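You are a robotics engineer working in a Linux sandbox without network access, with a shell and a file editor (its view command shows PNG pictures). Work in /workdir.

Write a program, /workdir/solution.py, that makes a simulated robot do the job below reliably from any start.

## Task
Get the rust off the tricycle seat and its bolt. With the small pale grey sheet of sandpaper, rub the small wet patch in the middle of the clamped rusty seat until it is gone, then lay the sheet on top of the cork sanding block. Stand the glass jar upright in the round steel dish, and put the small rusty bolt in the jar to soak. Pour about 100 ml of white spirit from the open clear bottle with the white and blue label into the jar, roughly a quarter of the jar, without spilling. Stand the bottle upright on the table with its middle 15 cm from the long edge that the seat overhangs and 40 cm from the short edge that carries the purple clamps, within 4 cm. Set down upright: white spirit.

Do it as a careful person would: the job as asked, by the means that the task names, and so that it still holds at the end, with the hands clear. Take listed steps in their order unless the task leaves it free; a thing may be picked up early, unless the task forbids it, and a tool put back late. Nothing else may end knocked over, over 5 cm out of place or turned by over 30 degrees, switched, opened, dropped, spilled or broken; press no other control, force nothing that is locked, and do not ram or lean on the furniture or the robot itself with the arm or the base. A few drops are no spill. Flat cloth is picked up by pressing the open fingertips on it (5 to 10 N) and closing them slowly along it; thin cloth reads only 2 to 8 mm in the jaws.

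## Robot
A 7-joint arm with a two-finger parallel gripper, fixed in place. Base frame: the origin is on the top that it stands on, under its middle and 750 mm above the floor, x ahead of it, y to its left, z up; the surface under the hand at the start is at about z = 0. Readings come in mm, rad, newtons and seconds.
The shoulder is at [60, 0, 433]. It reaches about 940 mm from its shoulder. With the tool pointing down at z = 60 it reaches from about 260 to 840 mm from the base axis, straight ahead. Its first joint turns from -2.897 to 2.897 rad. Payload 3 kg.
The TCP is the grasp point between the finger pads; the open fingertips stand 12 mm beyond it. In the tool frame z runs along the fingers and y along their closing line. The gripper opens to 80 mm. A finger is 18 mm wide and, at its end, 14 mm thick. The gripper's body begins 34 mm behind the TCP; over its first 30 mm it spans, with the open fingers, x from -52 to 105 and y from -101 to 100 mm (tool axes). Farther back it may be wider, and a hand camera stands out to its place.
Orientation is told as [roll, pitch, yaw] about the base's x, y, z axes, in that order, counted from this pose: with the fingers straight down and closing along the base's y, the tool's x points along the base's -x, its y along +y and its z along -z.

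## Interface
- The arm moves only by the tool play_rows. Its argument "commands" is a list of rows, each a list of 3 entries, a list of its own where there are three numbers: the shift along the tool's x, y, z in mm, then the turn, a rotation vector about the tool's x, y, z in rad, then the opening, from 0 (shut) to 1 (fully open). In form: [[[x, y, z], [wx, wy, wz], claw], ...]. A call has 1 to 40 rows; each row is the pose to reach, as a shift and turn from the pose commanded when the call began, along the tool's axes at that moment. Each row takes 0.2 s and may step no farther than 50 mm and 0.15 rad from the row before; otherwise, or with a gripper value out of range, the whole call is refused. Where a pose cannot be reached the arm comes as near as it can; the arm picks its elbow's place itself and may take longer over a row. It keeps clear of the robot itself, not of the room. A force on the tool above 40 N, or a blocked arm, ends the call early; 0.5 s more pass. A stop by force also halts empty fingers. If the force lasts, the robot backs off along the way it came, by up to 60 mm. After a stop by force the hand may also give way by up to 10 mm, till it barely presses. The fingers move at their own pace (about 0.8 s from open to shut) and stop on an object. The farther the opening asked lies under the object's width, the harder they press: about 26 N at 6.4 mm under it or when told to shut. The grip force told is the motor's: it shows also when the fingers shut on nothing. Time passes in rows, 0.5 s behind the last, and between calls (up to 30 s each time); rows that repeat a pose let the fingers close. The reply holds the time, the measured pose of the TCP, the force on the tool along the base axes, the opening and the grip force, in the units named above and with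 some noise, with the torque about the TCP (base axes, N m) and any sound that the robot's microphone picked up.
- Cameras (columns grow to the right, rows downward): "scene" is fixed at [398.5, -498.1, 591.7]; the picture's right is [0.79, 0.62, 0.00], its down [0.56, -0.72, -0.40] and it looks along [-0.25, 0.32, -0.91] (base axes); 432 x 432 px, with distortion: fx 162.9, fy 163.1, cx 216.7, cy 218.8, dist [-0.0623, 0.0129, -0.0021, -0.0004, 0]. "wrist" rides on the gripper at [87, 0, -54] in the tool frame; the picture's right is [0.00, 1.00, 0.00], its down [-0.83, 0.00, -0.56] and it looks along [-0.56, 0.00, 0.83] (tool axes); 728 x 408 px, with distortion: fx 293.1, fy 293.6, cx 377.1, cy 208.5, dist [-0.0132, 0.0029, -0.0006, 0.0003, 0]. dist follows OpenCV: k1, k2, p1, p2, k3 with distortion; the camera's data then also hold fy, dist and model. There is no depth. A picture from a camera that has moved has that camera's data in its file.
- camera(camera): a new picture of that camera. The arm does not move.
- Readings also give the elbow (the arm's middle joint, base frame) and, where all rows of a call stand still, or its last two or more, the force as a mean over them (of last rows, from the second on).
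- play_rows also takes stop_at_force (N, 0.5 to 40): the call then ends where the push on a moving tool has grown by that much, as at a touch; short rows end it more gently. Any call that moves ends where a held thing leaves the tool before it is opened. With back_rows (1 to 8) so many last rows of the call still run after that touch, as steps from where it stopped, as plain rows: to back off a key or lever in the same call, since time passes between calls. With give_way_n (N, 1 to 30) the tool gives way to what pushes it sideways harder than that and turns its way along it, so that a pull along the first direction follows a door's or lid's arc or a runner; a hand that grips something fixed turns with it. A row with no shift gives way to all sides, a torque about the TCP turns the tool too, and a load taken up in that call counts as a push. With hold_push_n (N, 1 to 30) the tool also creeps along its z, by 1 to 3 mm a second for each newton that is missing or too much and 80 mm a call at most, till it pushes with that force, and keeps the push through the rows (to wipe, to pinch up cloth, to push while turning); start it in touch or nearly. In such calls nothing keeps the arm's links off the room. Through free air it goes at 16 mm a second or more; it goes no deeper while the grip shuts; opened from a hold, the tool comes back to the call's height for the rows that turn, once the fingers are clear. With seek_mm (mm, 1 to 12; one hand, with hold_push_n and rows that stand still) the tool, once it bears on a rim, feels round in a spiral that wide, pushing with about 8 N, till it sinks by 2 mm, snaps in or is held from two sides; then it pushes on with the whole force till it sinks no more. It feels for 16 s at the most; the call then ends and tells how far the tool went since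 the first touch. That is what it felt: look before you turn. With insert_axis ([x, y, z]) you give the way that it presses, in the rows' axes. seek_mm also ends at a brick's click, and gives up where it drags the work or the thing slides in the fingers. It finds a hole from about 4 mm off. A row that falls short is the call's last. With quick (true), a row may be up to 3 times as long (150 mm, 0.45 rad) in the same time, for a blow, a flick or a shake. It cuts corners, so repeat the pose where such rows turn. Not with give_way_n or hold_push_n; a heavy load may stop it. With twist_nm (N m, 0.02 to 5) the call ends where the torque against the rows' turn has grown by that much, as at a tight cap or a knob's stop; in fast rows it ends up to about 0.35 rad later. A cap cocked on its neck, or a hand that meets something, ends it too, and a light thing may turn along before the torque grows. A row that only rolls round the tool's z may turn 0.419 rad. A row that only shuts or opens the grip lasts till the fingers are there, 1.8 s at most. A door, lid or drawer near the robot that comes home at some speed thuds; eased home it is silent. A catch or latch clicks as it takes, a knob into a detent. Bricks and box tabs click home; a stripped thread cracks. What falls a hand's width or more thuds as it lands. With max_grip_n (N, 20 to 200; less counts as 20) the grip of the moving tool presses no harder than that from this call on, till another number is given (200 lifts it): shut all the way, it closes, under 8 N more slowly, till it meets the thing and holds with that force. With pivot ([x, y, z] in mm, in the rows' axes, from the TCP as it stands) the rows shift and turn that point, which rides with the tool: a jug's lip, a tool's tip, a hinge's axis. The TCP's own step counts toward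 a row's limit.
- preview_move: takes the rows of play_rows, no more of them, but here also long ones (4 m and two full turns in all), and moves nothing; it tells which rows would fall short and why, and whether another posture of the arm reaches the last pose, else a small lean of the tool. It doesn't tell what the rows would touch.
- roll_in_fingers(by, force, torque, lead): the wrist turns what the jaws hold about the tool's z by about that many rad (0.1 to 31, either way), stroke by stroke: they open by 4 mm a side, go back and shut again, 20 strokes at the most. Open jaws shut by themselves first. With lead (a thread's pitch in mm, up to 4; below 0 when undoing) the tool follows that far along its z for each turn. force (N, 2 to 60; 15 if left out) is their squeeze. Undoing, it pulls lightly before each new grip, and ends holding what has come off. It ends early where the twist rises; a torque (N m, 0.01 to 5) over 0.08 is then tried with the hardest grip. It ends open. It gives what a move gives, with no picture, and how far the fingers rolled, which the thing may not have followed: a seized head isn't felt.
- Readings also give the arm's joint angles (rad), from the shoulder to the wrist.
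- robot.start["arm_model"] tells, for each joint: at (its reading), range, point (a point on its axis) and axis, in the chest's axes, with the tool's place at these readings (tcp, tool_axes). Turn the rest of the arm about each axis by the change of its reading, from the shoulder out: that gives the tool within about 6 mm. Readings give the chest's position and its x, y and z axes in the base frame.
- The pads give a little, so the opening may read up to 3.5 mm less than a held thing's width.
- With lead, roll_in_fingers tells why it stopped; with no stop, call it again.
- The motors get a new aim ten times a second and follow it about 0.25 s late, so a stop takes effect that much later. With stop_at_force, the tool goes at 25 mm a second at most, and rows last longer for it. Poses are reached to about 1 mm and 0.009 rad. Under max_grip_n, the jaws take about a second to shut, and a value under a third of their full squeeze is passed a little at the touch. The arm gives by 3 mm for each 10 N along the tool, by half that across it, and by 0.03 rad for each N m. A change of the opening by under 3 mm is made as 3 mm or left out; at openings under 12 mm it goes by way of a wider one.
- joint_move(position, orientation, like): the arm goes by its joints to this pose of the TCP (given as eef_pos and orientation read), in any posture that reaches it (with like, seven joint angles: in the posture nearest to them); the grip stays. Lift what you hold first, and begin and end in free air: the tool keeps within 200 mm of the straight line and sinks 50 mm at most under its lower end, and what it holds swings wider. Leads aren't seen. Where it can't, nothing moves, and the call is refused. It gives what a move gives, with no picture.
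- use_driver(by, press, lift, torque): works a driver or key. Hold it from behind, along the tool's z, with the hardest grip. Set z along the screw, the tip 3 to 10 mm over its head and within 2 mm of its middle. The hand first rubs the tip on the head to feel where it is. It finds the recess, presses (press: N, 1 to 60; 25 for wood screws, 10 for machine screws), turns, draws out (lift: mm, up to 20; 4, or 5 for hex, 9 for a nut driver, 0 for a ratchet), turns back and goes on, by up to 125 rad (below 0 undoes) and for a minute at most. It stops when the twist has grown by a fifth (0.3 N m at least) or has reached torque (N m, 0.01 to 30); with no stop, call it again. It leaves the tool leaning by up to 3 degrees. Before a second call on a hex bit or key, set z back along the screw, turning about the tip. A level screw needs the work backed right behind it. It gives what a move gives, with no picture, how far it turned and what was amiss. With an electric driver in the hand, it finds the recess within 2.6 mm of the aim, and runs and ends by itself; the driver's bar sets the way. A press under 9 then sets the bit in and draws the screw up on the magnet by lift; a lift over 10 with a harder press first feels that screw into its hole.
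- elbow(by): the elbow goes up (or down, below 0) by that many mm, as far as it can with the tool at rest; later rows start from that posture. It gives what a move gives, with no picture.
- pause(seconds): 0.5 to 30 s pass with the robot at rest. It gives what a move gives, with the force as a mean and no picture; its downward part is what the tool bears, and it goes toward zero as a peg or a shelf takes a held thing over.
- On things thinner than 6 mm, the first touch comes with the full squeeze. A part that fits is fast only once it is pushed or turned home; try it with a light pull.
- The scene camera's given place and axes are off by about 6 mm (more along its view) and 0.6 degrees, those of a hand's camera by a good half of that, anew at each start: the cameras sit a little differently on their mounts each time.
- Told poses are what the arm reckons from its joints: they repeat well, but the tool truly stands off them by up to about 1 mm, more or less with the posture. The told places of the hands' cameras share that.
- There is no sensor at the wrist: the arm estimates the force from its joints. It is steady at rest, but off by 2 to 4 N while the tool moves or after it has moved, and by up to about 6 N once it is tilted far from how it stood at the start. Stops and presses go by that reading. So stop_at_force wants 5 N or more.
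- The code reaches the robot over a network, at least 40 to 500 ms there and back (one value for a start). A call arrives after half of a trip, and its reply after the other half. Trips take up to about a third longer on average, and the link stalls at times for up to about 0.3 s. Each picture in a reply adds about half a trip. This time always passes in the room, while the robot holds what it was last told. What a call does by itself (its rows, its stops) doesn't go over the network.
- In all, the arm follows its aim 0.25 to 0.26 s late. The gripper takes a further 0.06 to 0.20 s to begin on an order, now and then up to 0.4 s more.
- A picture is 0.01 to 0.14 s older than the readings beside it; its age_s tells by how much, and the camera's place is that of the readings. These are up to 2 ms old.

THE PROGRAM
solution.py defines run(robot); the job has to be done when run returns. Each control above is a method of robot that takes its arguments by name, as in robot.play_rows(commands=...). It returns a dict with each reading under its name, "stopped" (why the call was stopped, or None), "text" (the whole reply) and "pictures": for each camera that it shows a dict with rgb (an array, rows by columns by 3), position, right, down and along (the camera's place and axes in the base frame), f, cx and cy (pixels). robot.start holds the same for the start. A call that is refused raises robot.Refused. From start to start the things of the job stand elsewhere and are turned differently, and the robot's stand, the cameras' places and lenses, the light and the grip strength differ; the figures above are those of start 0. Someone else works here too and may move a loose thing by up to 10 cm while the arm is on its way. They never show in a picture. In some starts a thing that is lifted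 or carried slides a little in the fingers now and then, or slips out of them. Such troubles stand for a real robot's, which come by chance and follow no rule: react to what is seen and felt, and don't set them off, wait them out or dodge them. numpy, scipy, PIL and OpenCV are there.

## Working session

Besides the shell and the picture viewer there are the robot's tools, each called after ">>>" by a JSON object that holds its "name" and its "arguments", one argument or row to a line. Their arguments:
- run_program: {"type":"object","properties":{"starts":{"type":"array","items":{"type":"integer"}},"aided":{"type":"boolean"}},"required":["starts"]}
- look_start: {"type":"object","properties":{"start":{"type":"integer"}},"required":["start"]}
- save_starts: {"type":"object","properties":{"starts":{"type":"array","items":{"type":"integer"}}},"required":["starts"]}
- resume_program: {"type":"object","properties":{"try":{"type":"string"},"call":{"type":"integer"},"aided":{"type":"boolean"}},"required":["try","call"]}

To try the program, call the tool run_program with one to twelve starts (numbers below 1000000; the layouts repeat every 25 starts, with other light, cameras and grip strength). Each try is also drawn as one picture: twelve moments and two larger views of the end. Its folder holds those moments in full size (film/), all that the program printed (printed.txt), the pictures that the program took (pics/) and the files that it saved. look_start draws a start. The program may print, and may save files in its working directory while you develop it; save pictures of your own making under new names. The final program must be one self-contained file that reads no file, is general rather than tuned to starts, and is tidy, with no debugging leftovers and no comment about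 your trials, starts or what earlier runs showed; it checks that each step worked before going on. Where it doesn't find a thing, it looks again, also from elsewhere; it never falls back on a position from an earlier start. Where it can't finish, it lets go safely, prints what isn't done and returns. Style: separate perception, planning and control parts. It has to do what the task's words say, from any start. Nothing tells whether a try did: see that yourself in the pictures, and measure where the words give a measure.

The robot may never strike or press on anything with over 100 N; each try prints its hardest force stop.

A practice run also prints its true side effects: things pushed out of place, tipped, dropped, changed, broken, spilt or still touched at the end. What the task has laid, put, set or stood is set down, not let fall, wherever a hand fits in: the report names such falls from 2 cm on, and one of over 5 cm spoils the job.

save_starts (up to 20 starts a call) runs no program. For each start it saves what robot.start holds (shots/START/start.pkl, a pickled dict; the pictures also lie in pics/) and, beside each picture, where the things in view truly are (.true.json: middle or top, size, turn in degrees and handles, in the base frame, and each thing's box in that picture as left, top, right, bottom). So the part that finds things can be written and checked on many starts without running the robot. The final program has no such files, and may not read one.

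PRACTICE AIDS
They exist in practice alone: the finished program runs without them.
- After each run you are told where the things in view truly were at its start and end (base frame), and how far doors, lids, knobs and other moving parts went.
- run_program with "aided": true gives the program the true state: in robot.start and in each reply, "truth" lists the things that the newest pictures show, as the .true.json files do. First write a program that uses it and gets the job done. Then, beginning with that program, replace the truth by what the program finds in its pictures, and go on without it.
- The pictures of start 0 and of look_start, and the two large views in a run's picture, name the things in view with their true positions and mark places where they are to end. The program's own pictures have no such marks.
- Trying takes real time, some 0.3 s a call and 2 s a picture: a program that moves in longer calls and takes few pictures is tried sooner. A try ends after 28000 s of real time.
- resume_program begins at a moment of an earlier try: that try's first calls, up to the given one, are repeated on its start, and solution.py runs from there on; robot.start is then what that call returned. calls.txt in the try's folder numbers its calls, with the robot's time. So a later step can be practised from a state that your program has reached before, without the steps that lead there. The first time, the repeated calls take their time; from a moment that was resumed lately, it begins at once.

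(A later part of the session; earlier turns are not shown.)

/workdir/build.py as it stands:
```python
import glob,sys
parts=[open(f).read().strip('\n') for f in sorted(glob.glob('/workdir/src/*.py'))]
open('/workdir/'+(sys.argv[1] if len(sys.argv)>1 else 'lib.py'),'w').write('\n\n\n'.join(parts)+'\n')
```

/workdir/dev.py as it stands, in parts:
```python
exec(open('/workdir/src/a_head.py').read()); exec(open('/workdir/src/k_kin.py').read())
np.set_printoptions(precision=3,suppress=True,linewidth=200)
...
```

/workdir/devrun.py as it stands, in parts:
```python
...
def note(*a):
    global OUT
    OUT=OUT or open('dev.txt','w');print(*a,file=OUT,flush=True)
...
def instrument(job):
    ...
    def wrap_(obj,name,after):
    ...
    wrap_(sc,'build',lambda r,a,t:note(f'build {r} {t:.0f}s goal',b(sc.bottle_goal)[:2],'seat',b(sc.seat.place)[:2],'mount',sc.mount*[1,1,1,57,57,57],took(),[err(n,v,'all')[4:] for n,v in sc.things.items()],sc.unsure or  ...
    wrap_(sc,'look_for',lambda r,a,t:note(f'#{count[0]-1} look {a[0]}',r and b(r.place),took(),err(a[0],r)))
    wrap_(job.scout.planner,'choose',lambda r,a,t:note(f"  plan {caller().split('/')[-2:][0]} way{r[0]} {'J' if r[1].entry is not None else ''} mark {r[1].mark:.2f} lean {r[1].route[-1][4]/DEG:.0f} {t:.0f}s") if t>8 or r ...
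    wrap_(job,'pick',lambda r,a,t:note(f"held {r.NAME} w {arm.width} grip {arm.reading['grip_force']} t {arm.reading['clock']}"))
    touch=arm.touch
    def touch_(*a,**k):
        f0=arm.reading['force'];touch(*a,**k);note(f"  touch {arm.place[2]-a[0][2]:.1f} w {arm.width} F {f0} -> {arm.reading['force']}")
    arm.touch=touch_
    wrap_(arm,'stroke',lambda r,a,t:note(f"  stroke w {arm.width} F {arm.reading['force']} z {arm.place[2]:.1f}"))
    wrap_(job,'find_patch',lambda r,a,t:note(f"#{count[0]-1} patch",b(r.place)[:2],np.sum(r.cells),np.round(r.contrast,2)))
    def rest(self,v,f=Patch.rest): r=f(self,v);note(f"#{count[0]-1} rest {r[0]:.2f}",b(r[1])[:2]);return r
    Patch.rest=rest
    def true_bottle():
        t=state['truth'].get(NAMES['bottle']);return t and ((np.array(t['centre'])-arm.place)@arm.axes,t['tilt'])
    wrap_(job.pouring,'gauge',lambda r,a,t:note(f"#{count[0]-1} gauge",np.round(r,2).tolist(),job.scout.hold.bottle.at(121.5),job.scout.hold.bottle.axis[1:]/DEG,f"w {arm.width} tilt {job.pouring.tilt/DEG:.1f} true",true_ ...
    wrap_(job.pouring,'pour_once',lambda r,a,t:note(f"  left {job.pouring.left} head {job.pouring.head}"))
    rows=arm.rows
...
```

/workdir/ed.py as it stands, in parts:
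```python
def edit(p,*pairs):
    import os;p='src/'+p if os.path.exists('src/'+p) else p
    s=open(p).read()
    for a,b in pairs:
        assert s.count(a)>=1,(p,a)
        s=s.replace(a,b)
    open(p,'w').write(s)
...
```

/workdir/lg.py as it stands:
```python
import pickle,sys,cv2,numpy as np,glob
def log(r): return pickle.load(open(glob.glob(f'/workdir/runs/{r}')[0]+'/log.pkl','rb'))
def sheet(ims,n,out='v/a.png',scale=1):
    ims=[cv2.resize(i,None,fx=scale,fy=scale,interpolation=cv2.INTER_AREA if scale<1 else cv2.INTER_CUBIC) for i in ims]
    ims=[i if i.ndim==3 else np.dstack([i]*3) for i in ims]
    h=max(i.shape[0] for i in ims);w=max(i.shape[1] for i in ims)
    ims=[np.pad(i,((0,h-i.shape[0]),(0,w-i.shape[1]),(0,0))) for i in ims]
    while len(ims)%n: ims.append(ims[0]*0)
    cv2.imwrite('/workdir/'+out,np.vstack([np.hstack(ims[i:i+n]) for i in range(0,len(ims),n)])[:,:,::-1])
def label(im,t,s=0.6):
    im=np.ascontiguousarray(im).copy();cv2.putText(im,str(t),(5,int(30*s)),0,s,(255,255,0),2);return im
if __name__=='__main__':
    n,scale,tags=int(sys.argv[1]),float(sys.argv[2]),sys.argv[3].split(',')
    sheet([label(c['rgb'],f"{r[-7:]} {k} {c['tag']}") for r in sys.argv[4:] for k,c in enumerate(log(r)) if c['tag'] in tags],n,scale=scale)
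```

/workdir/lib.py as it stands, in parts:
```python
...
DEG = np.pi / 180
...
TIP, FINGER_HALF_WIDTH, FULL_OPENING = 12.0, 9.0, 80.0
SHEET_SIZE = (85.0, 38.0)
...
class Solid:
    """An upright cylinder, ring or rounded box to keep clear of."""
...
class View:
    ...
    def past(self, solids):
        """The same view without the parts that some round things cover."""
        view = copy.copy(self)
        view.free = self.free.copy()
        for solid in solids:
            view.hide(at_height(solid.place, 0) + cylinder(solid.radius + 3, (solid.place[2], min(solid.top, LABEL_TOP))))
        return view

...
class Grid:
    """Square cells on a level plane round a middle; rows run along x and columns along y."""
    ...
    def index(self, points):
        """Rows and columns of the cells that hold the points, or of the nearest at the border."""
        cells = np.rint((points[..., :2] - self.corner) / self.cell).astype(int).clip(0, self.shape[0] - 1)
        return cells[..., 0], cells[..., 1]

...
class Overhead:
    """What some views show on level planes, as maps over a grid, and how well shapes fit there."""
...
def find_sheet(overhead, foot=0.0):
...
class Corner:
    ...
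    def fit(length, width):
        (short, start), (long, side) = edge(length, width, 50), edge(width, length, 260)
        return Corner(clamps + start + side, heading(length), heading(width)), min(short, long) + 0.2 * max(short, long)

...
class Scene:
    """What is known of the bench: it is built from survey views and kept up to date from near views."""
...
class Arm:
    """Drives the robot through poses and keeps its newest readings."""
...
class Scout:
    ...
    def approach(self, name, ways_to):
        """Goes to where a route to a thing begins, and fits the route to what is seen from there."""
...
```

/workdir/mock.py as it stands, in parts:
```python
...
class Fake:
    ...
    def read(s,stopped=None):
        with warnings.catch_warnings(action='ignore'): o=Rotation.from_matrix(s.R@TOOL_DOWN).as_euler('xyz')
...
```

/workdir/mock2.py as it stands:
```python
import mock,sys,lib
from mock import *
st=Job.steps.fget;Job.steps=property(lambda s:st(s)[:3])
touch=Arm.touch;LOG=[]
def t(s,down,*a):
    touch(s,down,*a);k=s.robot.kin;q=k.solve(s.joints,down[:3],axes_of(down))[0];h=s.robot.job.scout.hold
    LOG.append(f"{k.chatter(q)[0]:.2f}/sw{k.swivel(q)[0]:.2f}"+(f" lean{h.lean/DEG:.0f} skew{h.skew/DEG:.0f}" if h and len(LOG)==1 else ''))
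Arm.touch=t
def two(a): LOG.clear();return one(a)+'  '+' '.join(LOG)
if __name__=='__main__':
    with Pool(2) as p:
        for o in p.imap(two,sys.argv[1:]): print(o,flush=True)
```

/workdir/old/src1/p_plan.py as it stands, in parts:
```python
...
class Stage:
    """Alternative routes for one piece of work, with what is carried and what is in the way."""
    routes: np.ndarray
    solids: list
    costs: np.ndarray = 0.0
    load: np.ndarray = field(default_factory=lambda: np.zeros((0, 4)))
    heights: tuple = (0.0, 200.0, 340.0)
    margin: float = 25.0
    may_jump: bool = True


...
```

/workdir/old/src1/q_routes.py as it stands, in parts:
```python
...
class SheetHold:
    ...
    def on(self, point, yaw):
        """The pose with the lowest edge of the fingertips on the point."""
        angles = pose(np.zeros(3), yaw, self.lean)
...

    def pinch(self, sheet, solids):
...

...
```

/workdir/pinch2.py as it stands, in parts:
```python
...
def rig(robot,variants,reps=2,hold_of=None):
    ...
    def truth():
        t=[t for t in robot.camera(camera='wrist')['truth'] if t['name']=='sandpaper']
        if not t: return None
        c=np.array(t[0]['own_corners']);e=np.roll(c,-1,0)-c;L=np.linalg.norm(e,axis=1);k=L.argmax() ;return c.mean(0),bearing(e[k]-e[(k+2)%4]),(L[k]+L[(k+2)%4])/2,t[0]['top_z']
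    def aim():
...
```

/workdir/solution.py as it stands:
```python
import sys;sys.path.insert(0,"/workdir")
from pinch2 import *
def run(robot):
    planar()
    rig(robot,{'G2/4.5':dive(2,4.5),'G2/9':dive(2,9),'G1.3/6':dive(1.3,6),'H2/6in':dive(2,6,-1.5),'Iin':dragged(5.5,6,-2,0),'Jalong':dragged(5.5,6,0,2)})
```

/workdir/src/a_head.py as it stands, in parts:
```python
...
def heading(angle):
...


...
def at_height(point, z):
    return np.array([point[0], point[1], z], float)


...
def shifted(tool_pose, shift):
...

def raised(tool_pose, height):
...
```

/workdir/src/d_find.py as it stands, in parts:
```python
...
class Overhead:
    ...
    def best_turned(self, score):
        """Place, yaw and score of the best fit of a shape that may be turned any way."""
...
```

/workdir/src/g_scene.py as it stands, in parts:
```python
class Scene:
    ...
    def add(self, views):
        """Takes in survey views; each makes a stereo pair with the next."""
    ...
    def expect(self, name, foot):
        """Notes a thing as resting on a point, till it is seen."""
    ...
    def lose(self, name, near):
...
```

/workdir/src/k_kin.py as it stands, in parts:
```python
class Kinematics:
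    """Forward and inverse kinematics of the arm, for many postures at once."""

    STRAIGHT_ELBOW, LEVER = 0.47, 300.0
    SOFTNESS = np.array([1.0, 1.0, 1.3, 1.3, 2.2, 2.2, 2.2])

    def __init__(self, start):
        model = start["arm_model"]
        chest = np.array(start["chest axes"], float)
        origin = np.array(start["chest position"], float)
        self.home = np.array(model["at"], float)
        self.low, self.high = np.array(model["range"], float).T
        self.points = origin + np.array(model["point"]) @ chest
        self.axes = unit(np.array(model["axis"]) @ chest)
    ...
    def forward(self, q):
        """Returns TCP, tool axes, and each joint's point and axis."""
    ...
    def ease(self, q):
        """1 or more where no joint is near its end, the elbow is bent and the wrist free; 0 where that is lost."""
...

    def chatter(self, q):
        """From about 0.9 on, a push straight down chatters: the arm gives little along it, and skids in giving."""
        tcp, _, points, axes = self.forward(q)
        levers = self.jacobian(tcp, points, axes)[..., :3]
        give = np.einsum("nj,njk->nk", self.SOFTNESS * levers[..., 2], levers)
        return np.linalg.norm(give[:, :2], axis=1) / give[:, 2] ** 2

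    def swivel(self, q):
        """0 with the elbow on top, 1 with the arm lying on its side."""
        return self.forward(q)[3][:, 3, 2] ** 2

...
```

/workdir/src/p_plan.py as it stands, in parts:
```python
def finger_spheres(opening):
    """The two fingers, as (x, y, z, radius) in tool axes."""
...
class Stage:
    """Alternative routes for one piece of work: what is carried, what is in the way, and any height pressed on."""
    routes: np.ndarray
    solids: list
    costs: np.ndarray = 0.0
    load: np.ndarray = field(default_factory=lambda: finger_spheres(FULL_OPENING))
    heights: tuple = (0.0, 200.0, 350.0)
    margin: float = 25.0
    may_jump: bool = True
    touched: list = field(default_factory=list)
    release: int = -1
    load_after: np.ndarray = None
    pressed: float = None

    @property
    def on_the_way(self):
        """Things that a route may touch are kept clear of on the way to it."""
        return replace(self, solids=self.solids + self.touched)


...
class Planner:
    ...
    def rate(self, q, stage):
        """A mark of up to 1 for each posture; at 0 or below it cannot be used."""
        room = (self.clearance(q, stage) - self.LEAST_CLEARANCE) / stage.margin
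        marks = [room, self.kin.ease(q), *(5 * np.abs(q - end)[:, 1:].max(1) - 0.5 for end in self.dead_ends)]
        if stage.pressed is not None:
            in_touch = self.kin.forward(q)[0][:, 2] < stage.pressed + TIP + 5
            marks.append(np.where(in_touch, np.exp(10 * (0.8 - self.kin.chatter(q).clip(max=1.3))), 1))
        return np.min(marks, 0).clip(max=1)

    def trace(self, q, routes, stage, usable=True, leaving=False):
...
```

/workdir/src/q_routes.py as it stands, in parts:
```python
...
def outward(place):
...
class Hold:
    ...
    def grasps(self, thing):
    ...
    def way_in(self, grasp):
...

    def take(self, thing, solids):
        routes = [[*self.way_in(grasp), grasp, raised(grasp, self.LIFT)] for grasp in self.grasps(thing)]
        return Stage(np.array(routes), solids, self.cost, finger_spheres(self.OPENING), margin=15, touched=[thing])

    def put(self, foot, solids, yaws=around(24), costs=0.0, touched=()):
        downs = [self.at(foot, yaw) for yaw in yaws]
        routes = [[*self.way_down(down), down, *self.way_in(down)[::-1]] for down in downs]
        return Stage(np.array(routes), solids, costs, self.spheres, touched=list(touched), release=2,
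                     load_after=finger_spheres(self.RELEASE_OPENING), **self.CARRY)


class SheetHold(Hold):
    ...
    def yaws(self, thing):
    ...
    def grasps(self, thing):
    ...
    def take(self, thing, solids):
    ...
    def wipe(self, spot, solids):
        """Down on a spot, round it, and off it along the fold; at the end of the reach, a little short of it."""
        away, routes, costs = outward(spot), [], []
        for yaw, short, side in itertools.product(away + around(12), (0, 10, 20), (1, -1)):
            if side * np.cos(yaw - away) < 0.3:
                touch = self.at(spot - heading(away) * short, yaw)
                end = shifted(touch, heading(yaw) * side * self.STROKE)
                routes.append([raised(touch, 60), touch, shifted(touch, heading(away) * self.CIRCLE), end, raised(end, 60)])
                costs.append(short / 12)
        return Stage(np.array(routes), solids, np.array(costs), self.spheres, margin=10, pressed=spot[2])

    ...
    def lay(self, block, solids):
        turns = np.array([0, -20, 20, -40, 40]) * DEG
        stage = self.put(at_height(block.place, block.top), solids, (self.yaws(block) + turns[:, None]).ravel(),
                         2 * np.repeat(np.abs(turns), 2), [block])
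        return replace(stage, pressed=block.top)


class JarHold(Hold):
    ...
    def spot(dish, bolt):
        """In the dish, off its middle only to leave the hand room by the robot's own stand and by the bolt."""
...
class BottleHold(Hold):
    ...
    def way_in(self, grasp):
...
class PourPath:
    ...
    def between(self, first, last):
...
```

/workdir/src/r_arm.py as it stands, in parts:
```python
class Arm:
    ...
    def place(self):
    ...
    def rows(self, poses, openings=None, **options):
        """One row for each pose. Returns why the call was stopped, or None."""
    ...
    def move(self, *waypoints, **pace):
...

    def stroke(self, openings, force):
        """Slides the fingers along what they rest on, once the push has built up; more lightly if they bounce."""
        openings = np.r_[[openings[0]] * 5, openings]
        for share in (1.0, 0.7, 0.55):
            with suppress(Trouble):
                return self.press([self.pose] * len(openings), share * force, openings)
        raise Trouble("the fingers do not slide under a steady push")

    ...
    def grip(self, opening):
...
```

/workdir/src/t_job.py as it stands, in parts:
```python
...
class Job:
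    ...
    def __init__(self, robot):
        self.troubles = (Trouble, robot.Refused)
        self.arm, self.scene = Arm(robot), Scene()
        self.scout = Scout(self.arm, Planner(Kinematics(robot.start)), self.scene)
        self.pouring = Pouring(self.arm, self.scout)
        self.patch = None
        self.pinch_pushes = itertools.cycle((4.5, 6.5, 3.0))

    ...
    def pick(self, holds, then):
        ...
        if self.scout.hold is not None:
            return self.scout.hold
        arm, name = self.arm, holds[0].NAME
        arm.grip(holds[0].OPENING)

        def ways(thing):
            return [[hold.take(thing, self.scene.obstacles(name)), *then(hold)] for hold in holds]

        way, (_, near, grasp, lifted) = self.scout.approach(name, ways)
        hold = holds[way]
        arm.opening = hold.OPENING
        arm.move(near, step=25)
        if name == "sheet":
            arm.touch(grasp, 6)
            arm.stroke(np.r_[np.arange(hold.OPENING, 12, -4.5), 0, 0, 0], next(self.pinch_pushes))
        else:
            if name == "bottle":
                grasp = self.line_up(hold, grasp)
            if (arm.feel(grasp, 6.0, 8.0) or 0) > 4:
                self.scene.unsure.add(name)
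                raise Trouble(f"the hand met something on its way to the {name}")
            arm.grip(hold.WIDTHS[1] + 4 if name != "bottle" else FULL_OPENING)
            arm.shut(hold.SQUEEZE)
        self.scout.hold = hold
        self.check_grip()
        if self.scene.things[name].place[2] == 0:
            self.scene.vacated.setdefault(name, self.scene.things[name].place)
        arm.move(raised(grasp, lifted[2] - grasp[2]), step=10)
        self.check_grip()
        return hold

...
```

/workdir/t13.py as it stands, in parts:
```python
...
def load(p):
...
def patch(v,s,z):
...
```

```bash
cd /workdir; sed -n 1,60p src/d_find.py; grep -n "^def \|^class " src/d_find.py; sed -n 150,200p src/d_find.py; sed -n 1,151p src/g_scene.py
```

```text
def filtered(image, kernel):
    return cv2.filter2D(np.asarray(image, np.float32), -1, kernel.astype(np.float32), borderType=cv2.BORDER_CONSTANT)


class Overhead:
    """What some views show on level planes, as maps over a grid, and how well shapes fit there."""

    def __init__(self, views, grid, reliefs=()):
        self.views, self.grid, self.reliefs = views, grid, reliefs
        self.allowed, self.favour = np.ones(grid.shape, bool), 0.0
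        self.maps = {}

    def best(self, score):
        """The allowed place with the highest score, and that score."""
        return self.grid.best(np.where(self.allowed, score + self.favour, -1))

    @cached_property
    def detail(self):
        """The most pixels for each mm that a view has of the bench's top."""
        ground = self.grid.at(0)
        return np.max([view.sees(ground) * view.sharpness(ground) for view in self.views], 0)

    def level(self, z, tolerance=10.0):
        """Near 1 where stereo finds a surface at this height, near -1 where it finds another, else 0."""
        if (z, tolerance) not in self.maps:
            points = self.grid.at(z)
            gaps = np.array([np.abs(relief.heights(points) - z) for relief in self.reliefs]).reshape(-1, *self.grid.shape)
            agree, differ = (gaps <= tolerance).sum(0), (gaps > tolerance).sum(0)
            self.maps[z, tolerance] = (agree - differ) / (agree + differ + 0.5)
        return self.maps[z, tolerance]

    def doubt(self, z, region):
        """How firmly stereo denies a surface at this height over the region."""
        return np.maximum(-filtered(self.level(z), region / region.sum()), 0)

    def fused(self, z, measure):
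        """The views' weighted mean of a measure on the plane z, and where that plane is seen."""
        if (z, measure) not in self.maps:
            points = self.grid.at(z)
            total, weight = 0.0, np.full(self.grid.shape, 1e-9)
            for view in self.views:
                steepness = (view.place[2] - z) / np.linalg.norm(points - view.place, axis=2)
                share = view.sees(points) * (steepness > 0.2) * steepness * view.sharpness(points) ** 2
                if share.any():
                    total, weight = total + share * measure(view, points, self.grid.cell), weight + share
            self.maps[z, measure] = total / weight, weight > 1e-6
        return self.maps[z, measure]

    def distances(self, radius, half=(0.0, 0.0), yaw=0.0, rim=25.0):
        """A stencil of distances from the outline of a circle or rectangle."""
        stencil = Grid(np.zeros(2), radius + np.hypot(*half) + rim, self.grid.cell)
        return Solid(np.zeros(2), radius, np.inf, half, yaw).distance(stencil.at(0))

    def outline(self, z, distances):
        """For each cell, from 0 to 1: how much of the outline shows as edges, if its middle lies there."""
        edges, seen = self.fused(z, edge_directions)
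        band = np.exp(-0.5 * (distances / max(self.grid.cell, 1.0)) ** 2)
        along_x, along_y = np.gradient(distances, self.grid.cell)
        normals = band * (along_x + 1j * along_y) ** 2 / band.sum()
        agreement = filtered(edges.real, normals.real) + filtered(edges.imag, normals.imag)
1:def filtered(image, kernel):
5:class Overhead:
83:def edge_directions(view, points, cell):
91:def brightness(view, points, cell):
95:def greyness(view, points, cell):
100:def redness(view, points, cell):
104:def purple(view, points, cell):
109:def speckle(view, points, cell):
114:def mottle(view, points, cell):
121:def spot_darkness(view, points, cell):
129:def find_jar(overhead, foot=0.0):
135:def find_dish(overhead):
142:def find_bottle(overhead):
151:def find_block(overhead):
162:def find_sheet(overhead, foot=0.0):
178:def correlation(image, template, window):
186:def backdrop(image):
192:def bolt_likeness(view, middles, axes):
209:def fit_bolt(overhead, near, lying):
225:def find_bolt(overhead):

def find_block(overhead):
    half, top = np.array(BLOCK_SIZE[:2]) / 2, BLOCK_SIZE[2]

    def score(yaw):
        shape = overhead.distances(0, half, yaw)
        return (overhead.outline(top, shape) + 20 * overhead.contrast(top, speckle, shape)
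                - overhead.doubt(top, shape < 0))
    place, yaw, best = overhead.best_turned(score)
    return Solid(place, 0.0, top, half, yaw), best


def find_sheet(overhead, foot=0.0):
    half = np.array(SHEET_SIZE) / 2

    def score(yaw):
        shape = overhead.distances(0, half, yaw)
        along_x, along_y = np.gradient(shape)
        sides = np.rint((np.arctan2(along_y, along_x) - yaw) / (np.pi / 2)) % 4
        grey = np.sort([overhead.contrast(foot, greyness, shape, sides == side) for side in range(4)], 0)[:2].mean(0)
        dark = np.maximum(-overhead.contrast(foot, brightness, shape) - 0.25, 0)
        plain = np.maximum(0.7 - overhead.mean(foot, mottle, shape < 0), 0)
        flaws = dark + plain + overhead.mean(foot, purple, shape < 0) + overhead.doubt(foot, shape < 0)
        return overhead.outline(foot, shape) + 2.5 * np.minimum(grey, 0.15) - flaws
    place, yaw, best = overhead.best_turned(score)
    return Solid(at_height(place, foot), 0.0, foot + 1, half, yaw), best


def correlation(image, template, window):
    """How well the template, within a window, explains the image round each cell; faint likenesses count less."""
    window = window / window.sum()
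    template = template - (template * window).sum()
    spread = filtered(image ** 2, window) - filtered(image, window) ** 2
    return filtered(image, template * window) / np.sqrt((template ** 2 * window).sum() * (spread.clip(0) + 0.08 ** 2))


def backdrop(image):
    """The image without its small spots; the edges of large stains stay."""
    levels = np.rint((image - image.min()) * 80).clip(0, 255).astype(np.uint8)
    return cv2.medianBlur(levels, 41) / 80 + image.min()


def bolt_likeness(view, middles, axes):
    """For each axis, from head to tip, and each of some middles close together: how like a bolt it looks there."""
    cell, middle = 0.7, middles.mean((0, 1))
    across = np.linalg.svd((middle - view.place)[None])[2][1:]
    plane, stencil = Grid(np.zeros(2), 40, cell), Grid(np.zeros(2), 24, cell).xy
    dark, red = (measure(view, middle + plane.xy @ across, cell) for measure in (brightness, redness))
    image = np.minimum((backdrop(dark) - dark).clip(0) + np.abs(2 * red - backdrop(2 * red)), 0.9)
    cells = np.moveaxis(((middles - middle) @ across.T - plane.corner) / cell, -1, 0)
    scores = []
class Scene:
    """What is known of the bench: it is built from survey views and kept up to date from near views."""

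    FINDERS = {"bottle": (find_bottle, 0.42), "dish": (find_dish, 0.52), "jar": (find_jar, 0.39),
               "block": (find_block, 0.72), "sheet": (find_sheet, 0.62), "bolt": (find_bolt, 0.78)}
    FLAT, STACKS = {"block", "sheet", "bolt"}, [{"jar", "dish"}, {"sheet", "block"}]
    NEAR, BERTH, LEAST_DETAIL, FAVOUR = 170.0, 16.0, 0.5, 0.11

    def __init__(self):
        self.mount = np.zeros(6)
        self.views, self.pairs, self.reliefs = [], [], []
        self.things, self.unsure, self.vacated = {}, set(), {}
        self.middle = self.clamps = self.corner = self.seat = self.clutter = None

    def add(self, views):
        """Takes in survey views; each makes a stereo pair with the next."""
        self.views += views
        self.pairs += zip(views, views[1:])

    def sketch(self, start):
        """Sets the middle of the area that the clamps and the large things take."""
        overhead = Overhead(self.views, Grid(start, 680, 4.0))
        clamps, score = find_clamps(overhead)
        places = [clamps if score > 0.4 else start, start]
        for name in ("dish", "bottle"):
            finder, enough = self.FINDERS[name]
            thing, score = finder(overhead)
            places += [thing.place] * (score > 0.8 * enough)
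        self.middle = at_height((np.min(places, 0) + np.max(places, 0)) / 2, 0)

    def build(self):
        """Makes out everything anew from all survey views; tells whether the corner and the seat are found."""
        self.mount = find_mount(self.views, Grid(self.middle, 350, 1.5))
        for view in self.views:
            view.correct(self.mount)
        self.reliefs = [Relief(*pair) for pair in self.pairs]
        self.clamps, clamps_score = find_clamps(Overhead(self.views, Grid(self.middle, 600, 5.0)))
        overhead = Overhead(self.views, Grid(self.clamps, 520, 3.0), self.reliefs)
        self.corner, corner_score = find_corner(overhead, self.clamps)
        seat, seat_score = find_seat(overhead, self.clamps)
        self.seat = Solid(seat, 85.0, SEAT_TOP)
        self.things, self.unsure, self.clutter = {}, set(), None
        for name, (finder, enough) in self.FINDERS.items():
            if name == "sheet":
                self.clutter = Clutter(self.reliefs, self.corner, [STAND_PLATE, *self.things.values()])
            self.things[name], score = finder(self.overhead_for(name, self.views, self.reliefs))
            if score < enough:
                self.unsure.add(name)
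        return clamps_score > 0.4 and corner_score > 0.2 and 0.8 < seat_score < 1.6

    def overhead_for(self, name, views, reliefs):
        """The bench, set up to look for a thing where it has room and the views show enough."""
        if name in self.FLAT:
            views = [view.past(self.things[other] for other in {"bottle", "jar"} - self.unsure) for view in views]
        overhead = Overhead(views, Grid(self.corner.work_area, 500, 2.5), reliefs)
        overhead.allowed = self.room_for(name, overhead.grid.at(0)) & (overhead.detail > self.LEAST_DETAIL)
        return overhead

    def obstacles(self, *but):
        solids = {"seat": self.seat, "clutter": self.clutter, **self.things}
        return [replace(solid, radius=self.BERTH) if name == "bolt" else solid
                for name, solid in solids.items() if name not in but]

    def room_for(self, name, points):
        """Where on the bench the middle of a thing can lie."""
        room = (self.corner.inside(points) > 5) & (STAND_PLATE.distance(points) > 0) & (self.seat.distance(points) > 0)
        if self.clutter is not None and name in self.FLAT:
            room &= ~self.clutter.covers(points)
        for other, thing in self.things.items():
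            if other != name and other not in self.unsure and {name, other} not in self.STACKS:
                room &= replace(thing, wall=np.inf).distance(points) > 0
        return room

    def supports(self, name):
        """The heights on which a thing may rest, each with what it then rests on."""
        rests = {"jar": [(DISH_FLOOR, self.things["dish"])],
                 "sheet": [(BLOCK_SIZE[2], self.things["block"]), (SEAT_TOP, self.seat)]}
        return [(0.0, None)] + rests.get(name, [])

    def look_for(self, name, view, near, held=None):
        """Finds a thing in a near view, round a place, and keeps it; returns None if it is not there."""
        finder, enough = self.FINDERS[name]
        if "bottle" not in (name, held):
            view = view.past([self.things["bottle"]])
        overhead = Overhead([view], Grid(near, self.NEAR, 1.25))
        ground, fits, known = overhead.grid.at(0), [], self.things[name].place
        if name not in self.unsure:
            overhead.favour = self.FAVOUR * np.clip(2 - np.linalg.norm(overhead.grid.xy - known[:2], axis=2) / 9, 0, 1)
        for foot, support in self.supports(name):
            if support is None:
                overhead.allowed = self.room_for(name, ground)
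                if name == "jar":
                    overhead.allowed &= np.linalg.norm(ground - self.things["dish"].place, axis=2) > DISH_RADIUS
                fits.append(finder(overhead))
            else:
                overhead.allowed = replace(support, wall=np.inf).distance(ground) < 0
                fits += [finder(overhead, foot)] if overhead.allowed.any() else []
        thing, score = max(fits, key=lambda fit: fit[1])
        if score < enough:
            return None
        if self.clutter.covers(thing.place + cylinder(thing.radius, [0])).mean() > 0.5:
            self.clutter.give_up(thing)
        self.things[name] = thing
        self.unsure.discard(name)
        return thing

    def expect(self, name, foot):
        """Notes a thing as resting on a point, till it is seen."""
        thing = self.things[name]
        self.things[name] = replace(thing, place=foot, top=thing.top + foot[2] - thing.place[2])

    def lose(self, name, near):
        self.expect(name, at_height(near, 0))
        self.unsure.add(name)

    def guesses(self, name, pairs):
        """The likeliest places of a thing: on what it may rest on, and by some new stereo pairs of views."""
        yield from (support.place for _, support in self.supports(name)[1:])
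        if pairs:
            overhead = self.overhead_for(name, sum(pairs, []), [Relief(*pair) for pair in pairs])
            for _ in range(5):
                place = self.FINDERS[name][0](overhead)[0].place
                overhead.allowed &= np.linalg.norm(overhead.grid.xy - place[:2], axis=2) > 80
                yield place

    def room_at(self, spots, name):
        """How far some spots on the bench are from all things but one, and from the edges."""
        solids = [replace(thing, wall=np.inf) for other, thing in self.things.items() if other != name]
        gaps = [solid.distance(spots) for solid in solids + [self.seat, STAND_PLATE]]
        return np.min(gaps + [self.clutter.distance(spots + UP * Clutter.IGNORED), self.corner.inside(spots)], 0)

    def free_spot(self, near, name, within=18.0):
        """The spot close to a place where a thing has the most room."""
        spots = at_height(near, 0) + np.vstack([heading(around(12)) * radius for radius in np.linspace(0, within, 4)])
        room = np.minimum(self.room_at(spots, name), self.things[name].radius + 20)
        return spots[np.argmax(room - 0.1 * np.linalg.norm(spots[:, :2] - near[:2], axis=1))]

    def bare_spots(self, name):
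        """Spots that are known to be bare, since things have lain there or are to; the thing's own comes last."""
        places = [self.vacated[other] for other in sorted(self.vacated, key=lambda other: other == name)]
        spots = [self.free_spot(place, name) for place in [self.bottle_goal, *places]]
        return [spot for spot in spots if self.room_at(spot, name) > self.things[name].radius] or spots[-1:]

    @property
    def jar_in_dish(self):
        jar, dish = self.things["jar"], self.things["dish"]
        return jar.place[2] > 0 and apart(jar.place, dish.place) < DISH_RADIUS - JAR_RADIUS

    @property
    def bottle_goal(self):
        return self.corner.spot(GOAL_FROM_LONG_EDGE, GOAL_FROM_SHORT_EDGE)
```

```bash
cd /workdir; python - <<'EOF'
from ed import *
edit('k_kin.py',('''    SOFTNESS = np.array([1.0, 1.0, 1.3, 1.3, 2.2, 2.2, 2.2])
''',''))
between('k_kin.py','    def chatter(self, q):','    def swivel(self, q):','')
edit('p_plan.py',('''    pressed: float = None
''',''),('''        marks = [room, self.kin.ease(q), *(5 * np.abs(q - end)[:, 1:].max(1) - 0.5 for end in self.dead_ends)]
        if stage.pressed is not None:
            in_touch = self.kin.forward(q)[0][:, 2] < stage.pressed + TIP + 5
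            marks.append(np.where(in_touch, np.exp(10 * (0.8 - self.kin.chatter(q).clip(max=1.3))), 1))
        return np.min(marks, 0).clip(max=1)
''','''        off_dead_ends = [5 * np.abs(q - end)[:, 1:].max(1) - 0.5 for end in self.dead_ends]
        return np.min([room, self.kin.ease(q), *off_dead_ends], 0).clip(max=1)
'''),('''    """Alternative routes for one piece of work: what is carried, what is in the way, and any height pressed on."""''','''    """Alternative routes for one piece of work, with what is carried and what is in the way."""'''))
edit('q_routes.py',('''    def take(self, thing, solids):
        return replace(super().take(thing, solids), pressed=thing.place[2])
''','''    def take(self, thing, solids):
        """Pressed fingertips chatter unless they are drawn toward the robot, so room for that is preferred."""
        routes, costs = [], []
        for grasp, (drag, cost) in itertools.product(self.grasps(thing), ((18, 0.0), (9, 0.6), (0, 1.2))):
            end = shifted(grasp, -heading(outward(grasp)) * drag)
            routes.append([*self.way_in(grasp), grasp, end, raised(end, self.LIFT)])
            costs.append(self.cost + cost)
        fingers = np.vstack([finger_spheres(self.OPENING), self.spheres])
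        return Stage(np.array(routes), solids, np.array(costs), fingers, margin=15, touched=[thing])
'''),
(''', margin=10, pressed=spot[2])''',''', margin=10)'''),
('''        stage = self.put(at_height(block.place, block.top), solids, (self.yaws(block) + turns[:, None]).ravel(),
                         2 * np.repeat(np.abs(turns), 2), [block])
        return replace(stage, pressed=block.top)''','''        return self.put(at_height(block.place, block.top), solids, (self.yaws(block) + turns[:, None]).ravel(),
                        2 * np.repeat(np.abs(turns), 2), [block])'''))
edit('r_arm.py',('''    def stroke(self, openings, force):''','''    def pinch(self, drag, depth):
        """Presses the fingertips in by a depth, shuts them slowly during a drag, and lifts them off at once."""
        openings = np.r_[np.arange(self.opening, 12, -5.0), 0, 0, 0]
        first = raised(self.pose, -depth)
        poses = np.linspace(first, shifted(first, drag), len(openings) + 1)[1:]
        if self.rows([*poses, raised(poses[-1], 5), raised(poses[-1], 12)], np.r_[openings, 0, 0]):
            self.grip(0.0)

    def stroke(self, openings, force):'''))
edit('t_job.py',('''self.pinch_pushes = itertools.cycle((4.5, 6.5, 3.0))''','''self.pinch_depths = itertools.cycle((2.0, 2.7, 1.5))'''),
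('''        way, (_, near, grasp, lifted) = self.scout.approach(name, ways)''','''        way, (_, near, grasp, *_, lifted) = self.scout.approach(name, ways)'''),
('''            arm.stroke(np.r_[np.arange(hold.OPENING, 12, -4.5), 0, 0, 0], next(self.pinch_pushes))
''','''            arm.pinch(at_height(lifted[:3] - grasp[:3], 0), next(self.pinch_depths))
'''),('''        arm.move(raised(grasp, lifted[2] - grasp[2]), step=10)''','''        arm.move(raised(arm.pose, lifted[2] - arm.place[2]), step=10)'''))
edit('../devrun.py',('''    wrap_(arm,'stroke',''','''    wrap_(arm,'pinch',lambda r,a,t:note(f"  pinch w {arm.width} drag {np.linalg.norm(a[0]):.0f} q {arm.joints}"))
    wrap_(arm,'stroke','''))
EOF
python build.py; cat ed.py; cat t13.py; grep -n "def at_height" -A4 src/a_head.py; grep -n "def shifted" -A8 src/a_head.py; sed -n 60,82p src/d_find.py
```

```text
def edit(p,*pairs):
    import os;p='src/'+p if os.path.exists('src/'+p) else p
    s=open(p).read()
    for a,b in pairs:
        assert s.count(a)>=1,(p,a)
        s=s.replace(a,b)
    open(p,'w').write(s)
def between(p,a,b,new):
    p='src/'+p;s=open(p).read();i=s.index(a);j=s.index(b,i+1) if b else len(s)
    open(p,'w').write(s[:i]+new+s[j:])
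"""sheet finder study: true vs best false in near views"""
import sys,pickle,glob,lib
from lib import *
from multiprocessing import Pool
def load(p):
    v=View(p,p['tcp'],p['axes'],p['width']);v.correct(p['mount']);return v
def patch(v,s,z):
    g=np.stack(np.meshgrid(np.arange(-35,36.),np.arange(-60,61.),indexing='ij'),-1)
    P=at_height(s.place,z)+g[...,1:]*heading(np.array(s.yaw))+g[...,:1]*heading(np.array(s.yaw+np.pi/2))
    return v.sample(v.rgb,P).astype(np.uint8)
def one(run):
    try: st=pickle.load(open(run+'/before_rub_patch.pkl','rb'))['scene']
    except Exception: return []
    sc=Scene();vars(sc).update(st);out=[];n=0
    for f in sorted(glob.glob(run+'/log/*.pkl')):
        p=pickle.load(open(f,'rb'))
        if 'survey' in p['tag'] or 'gauge' in p['tag'] or 'tour' in p['tag'] or 'stand_bottle' in p['tag'] or 'check_jar' in p['tag'] or 'line_up' in p['tag'] or p['width']<12: continue
        v=load(p);ax=v.axes[:,2]
        if ax[2]>-0.4: continue
        c=v.place-ax*v.place[2]/ax[2];t=[t for t in p['truth'] or [] if t['name']=='sandpaper']
        o=Overhead([v.past([sc.things['bottle']])],Grid(c,170,1.25));g=o.grid.at(0);room=sc.room_for('sheet',g)
        d=np.linalg.norm(o.grid.xy-t[0]['centre'][:2],axis=2) if t else np.full(o.grid.shape,999.)
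        if t and t[0]['centre'][2]<15 and v.sees(np.array([t[0]['corners']])).all() and d.min()<2:
            o.allowed=d<10;s,sc_=find_sheet(o);out.append((1,run[5:]+f[-8:-4],sc_,patch(v,s,0),f,s))
        if n<4 or '162' in run:
            o.allowed=room&(d>60);s,sc_=find_sheet(o);out.append((0,run[5:]+f[-8:-4],sc_,patch(v,s,0),f,s));n+=1
    return out
if __name__=='__main__':
    with Pool(2) as p: R=sum(p.map(one,[r for a in sys.argv[1:] for r in sorted(glob.glob(f'runs/{a}'))]),[])
    pickle.dump(R,open('v/sheets.pkl','wb'))
    from lg import sheet,label
    T=sorted([r for r in R if r[0]],key=lambda r:r[2]);F=sorted([r for r in R if not r[0]],key=lambda r:-r[2])
    print(len(T),len(F),np.round([r[2] for r in T],2),np.round([r[2] for r in F[:30]],2))
    sheet([label(r[3],f"{r[2]:.2f}{chr(70) if r[5].half[0]<30 else chr(32)}{r[1][-7:]}",0.4) for r in T[:24]+F[:32]],8,scale=1.3)
57:def at_height(point, z):
58-    return np.array([point[0], point[1], z], float)
59-
60-
61-def apart(a, b):
86:def shifted(tool_pose, shift):
87-    return tool_pose + np.r_[shift, 0, 0, 0]
88-
89-
90-def raised(tool_pose, height):
91-    return shifted(tool_pose, UP * height)
        agreement = filtered(edges.real, normals.real) + filtered(edges.imag, normals.imag)
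        return agreement / np.maximum(filtered(seen, band / band.sum()), 0.7)

    def mean(self, z, measure, region):
        values, seen = self.fused(z, measure)
        usual = np.median(values[seen]) if seen.any() else 0.0
        return usual + filtered((values - usual) * seen, region) / np.maximum(filtered(seen, region), 0.3 * region.sum())

    def contrast(self, z, measure, distances, side=True):
        """How much a measure inside the outline exceeds that next to it."""
        return self.mean(z, measure, distances < -1) - self.mean(z, measure, (distances > 2) & (distances < 12) & side)

    def circles(self, heights_and_radii):
        return np.mean([self.outline(z, self.distances(r, rim=8)) for z, r in heights_and_radii], 0)

    def best_turned(self, score):
        """Place, yaw and score of the best fit of a shape that may be turned any way."""
        def fits(yaws):
            return max(((*self.best(score(yaw)), yaw) for yaw in yaws), key=lambda fit: fit[1])
        place, best, yaw = fits(fits(around(48)[:24])[2] + np.arange(-4, 5) * DEG)
        return place, yaw, best
```

```bash
cd /workdir; export OMP_NUM_THREADS=1 OPENBLAS_NUM_THREADS=1; cat > t21.py <<'EOF'
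from t13 import *
sc=Scene();vars(sc).update(pickle.load(open('runs/060_start179/before_rub_patch.pkl','rb'))['scene'])
ims=[]
for k in (26,27,28,29,33,34,43,44,45):
    p=pickle.load(open(f'runs/060_start179/log/{k:03d}.pkl','rb'));v=load(p);t=[t for t in p['truth'] if t['name']=='sandpaper']
    if not t: continue
    t=t[0];c=np.array(t['centre']);o=Overhead([v.past([sc.things['bottle']])],Grid(c,100,1.25));o.allowed=np.linalg.norm(o.grid.xy-c[:2],axis=2)<14;out=[]
    for L in (85,76,68):
        for z in (0,7):
            lib.SHEET_SIZE=(L,38);s,score=find_sheet(o,z);out.append(f"{score:.2f}")
    print(k,np.round(t['own_corners'])[:,2],round(t['top_z']),out);ims.append(patch(v,s,0))
from lg import sheet
sheet(ims,5,scale=2)
EOF
python t21.py
```

```text
26 [0. 0. 0. 0.] 13 ['0.52', '0.51', '0.61', '0.61', '0.54', '0.59']
27 [0. 0. 0. 0.] 13 ['0.62', '0.58', '0.72', '0.69', '0.60', '0.61']
28 [0. 0. 0. 0.] 13 ['0.45', '0.44', '0.53', '0.54', '0.52', '0.54']
29 [0. 0. 0. 0.] 13 ['0.52', '0.52', '0.62', '0.62', '0.55', '0.60']
33 [0. 0. 0. 0.] 13 ['0.67', '0.63', '0.80', '0.75', '0.68', '0.71']
34 [0. 0. 0. 0.] 13 ['0.45', '0.44', '0.53', '0.54', '0.51', '0.53']
43 [0. 0. 0. 0.] 13 ['0.63', '0.59', '0.75', '0.72', '0.64', '0.66']
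44 [70. 60. 88. 86.] 107 ['0.09', '0.11', '0.09', '0.09', '0.15', '0.08']
45 [117. 114. 117. 116.] 149 ['0.23', '0.24', '0.22', '0.25', '0.22', '0.27']
```

View /workdir/v/a.png

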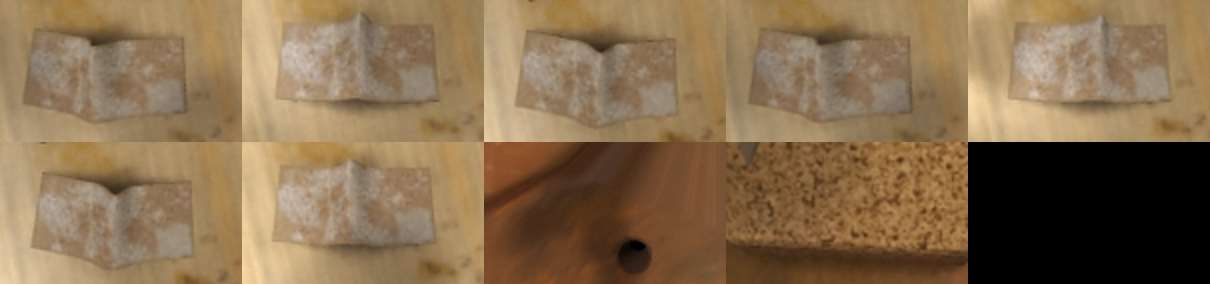

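```bash
cd /workdir; export OMP_NUM_THREADS=1 OPENBLAS_NUM_THREADS=1; python - <<'EOF'
from ed import *
edit('d_find.py',('''def find_sheet(overhead, foot=0.0):
    half = np.array(SHEET_SIZE) / 2

    def score(yaw):
''','''def find_sheet(overhead, foot=0.0):
    """The sheet lying flat, or shortened by a ridge."""
    def score(half, yaw):
'''),('''    place, yaw, best = overhead.best_turned(score)
    return Solid(at_height(place, foot), 0.0, foot + 1, half, yaw), best
''','''    flat = np.array(SHEET_SIZE) / 2
    fits = [overhead.best_turned(partial(score, half)) for half in (flat, flat - (5.5, 0))]
    place, yaw, best = max(fits, key=lambda fit: fit[2])
    return Solid(at_height(place, foot), 0.0, foot + 1, flat, yaw), best
'''))
edit('g_scene.py',('''    def lose(self, name, near):
        self.expect(name, at_height(near, 0))
        self.unsure.add(name)
''','''    def lose(self, name, near):
        """Notes a thing as lying under a point; if it fell from there, it may have gone anywhere."""
        self.expect(name, at_height(near, 0))
        if near[2] > 40:
            self.unsure.add(name)
'''))
EOF
python build.py; time python t13.py '060*' '053*' '046*' '052*' | cut -c1-600
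```

```text
59 88 [0.34 0.36 0.37 0.39 0.44 0.45 0.47 0.51 0.52 0.52 0.52 0.54 0.6  0.61
 0.62 0.64 0.65 0.68 0.68 0.69 0.71 0.71 0.72 0.72 0.74 0.75 0.75 0.75
 0.76 0.76 0.77 0.78 0.79 0.79 0.79 0.82 0.83 0.83 0.83 0.83 0.83 0.83
 0.84 0.84 0.84 0.84 0.84 0.84 0.85 0.87 0.87 0.88 0.88 0.88 0.89 0.9
 0.91 0.92 1.02] [0.71 0.69 0.65 0.64 0.61 0.61 0.61 0.6  0.59 0.57 0.55 0.54 0.53 0.53
 0.52 0.52 0.52 0.51 0.5  0.5  0.5  0.49 0.49 0.49 0.49 0.49 0.48 0.48
 0.45 0.45]
real	6m41.110s
user	13m8.936s
sys	0m1.155s
```

View /workdir/v/a.png

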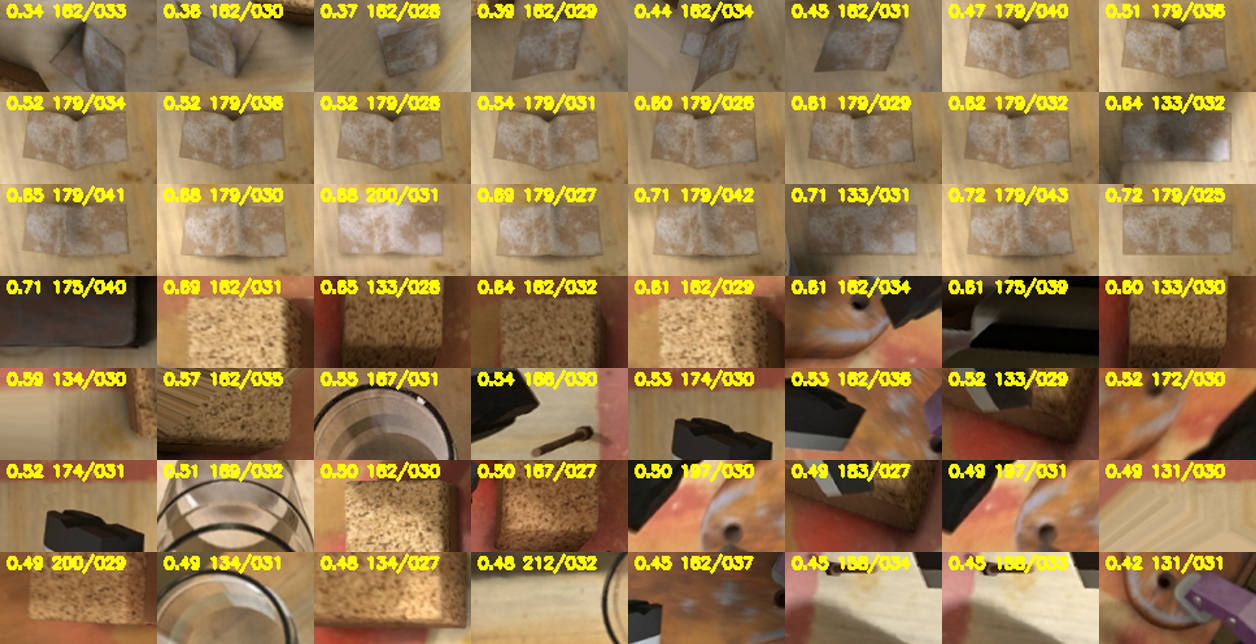

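```bash
cd /workdir; export OMP_NUM_THREADS=1 OPENBLAS_NUM_THREADS=1; python - <<'EOF'
from ed import *
edit('d_find.py',('''    """The sheet lying flat, or shortened by a ridge."""
''','''    """The sheet lying flat; where it is expected, it may also be shortened by a ridge."""
'''),('''    fits = [overhead.best_turned(partial(score, half)) for half in (flat, flat - (5.5, 0))]
''','''    fits = [overhead.best_turned(partial(score, flat))]
    if np.any(overhead.favour):
        fits.append(overhead.best_turned(lambda yaw: score(flat - (5.5, 0), yaw) - (overhead.favour == 0)))
'''))
EOF
python build.py; sed -i 's/^Arm.touch=t$//' mock2.py; python - <<'EOF'
s=open('mock2.py').read()
i=s.index('touch=Arm.touch');j=s.index('def two')
s=s[:i]+'''pinch=Arm.pinch;LOG=[]
def t(s,drag,depth): LOG.append(f"drag{np.linalg.norm(drag):.0f} lean{s.angles[1]/DEG:.0f} open{s.opening:.0f}");pinch(s,drag,depth)
Arm.pinch=t
'''+s[j:]
open('mock2.py','w').write(s)
EOF
time python mock2.py $(seq 0 24)
```

```text
0 8s sim78 ease0.69 rub_p:.... lay_s:.  drag18 lean0 open50
1 9s sim83 ease0.93 rub_p:.... lay_s:.  drag18 lean0 open50
2 86s sim96 ease0.43 rub_p:.18!j!. lay_s:.  drag18 lean-35 open50
3 7s sim88 ease0.33 rub_p:.!.. lay_s:.  drag9 lean0 open50
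4 20s sim90 ease0.40 rub_p:.5!j.. lay_s:j.FAIL(the sheet does not lie well on the block)  drag18 lean0 open36
5 10s sim83 ease0.53 rub_p:.... lay_s:.  drag18 lean0 open50
6 9s sim87 ease0.46 rub_p:.j!.. lay_s:.  drag9 lean0 open50
7 8s sim82 ease0.47 rub_p:.... lay_s:.  drag18 lean0 open50
8 15s sim88 ease1.02 rub_p:.11!.. lay_s:.  drag18 lean-20 open50
9 10s sim79 ease0.63 rub_p:.... lay_s:.  drag18 lean0 open50
10 15s sim72 ease0.78 rub_p:.6!.. lay_s:.  drag18 lean0 open36
11 11s sim77 ease0.81 rub_p:.... lay_s:.  drag9 lean0 open50
12 6s sim82 ease0.28 rub_p:.... lay_s:.  drag18 lean0 open50
13 10s sim88 ease0.84 rub_p:.j... lay_s:.  drag18 lean0 open50
14 10s sim77 ease0.71 rub_p:.... lay_s:.  drag18 lean0 open50
15 37s sim89 ease1.03 rub_p:.4..j. lay_s:.  drag18 lean-20 open50
16 10s sim77 ease1.01 rub_p:.... lay_s:.  drag18 lean0 open50
17 10s sim77 ease0.73 rub_p:.1... lay_s:.  drag18 lean0 open50
18 12s sim79 ease1.00 rub_p:.... lay_s:.  drag18 lean0 open50
19 12s sim78 ease1.03 rub_p:.... lay_s:.  drag9 lean0 open50
20 12s sim77 ease0.83 rub_p:.... lay_s:.  drag18 lean0 open50
21 11s sim93 ease1.00 rub_p:.7!.. lay_s:.FAIL(the sheet does not lie well on the block)  drag18 lean-35 open50
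22 11s sim78 ease1.03 rub_p:.... lay_s:.  drag18 lean0 open50
23 17s sim76 ease0.47 rub_p:.5!.. lay_s:.  drag18 lean0 open36
24 10s sim80 ease0.34 rub_p:.!.. lay_s:.  drag18 lean0 open50
real	3m11.538s
user	6m10.282s
sys	0m4.103s
```

```bash
cd /workdir; printf 'import sys;sys.path.insert(0,"/workdir")\nfrom devrun import run\n' > solution.py
```

```text
(no output)
```

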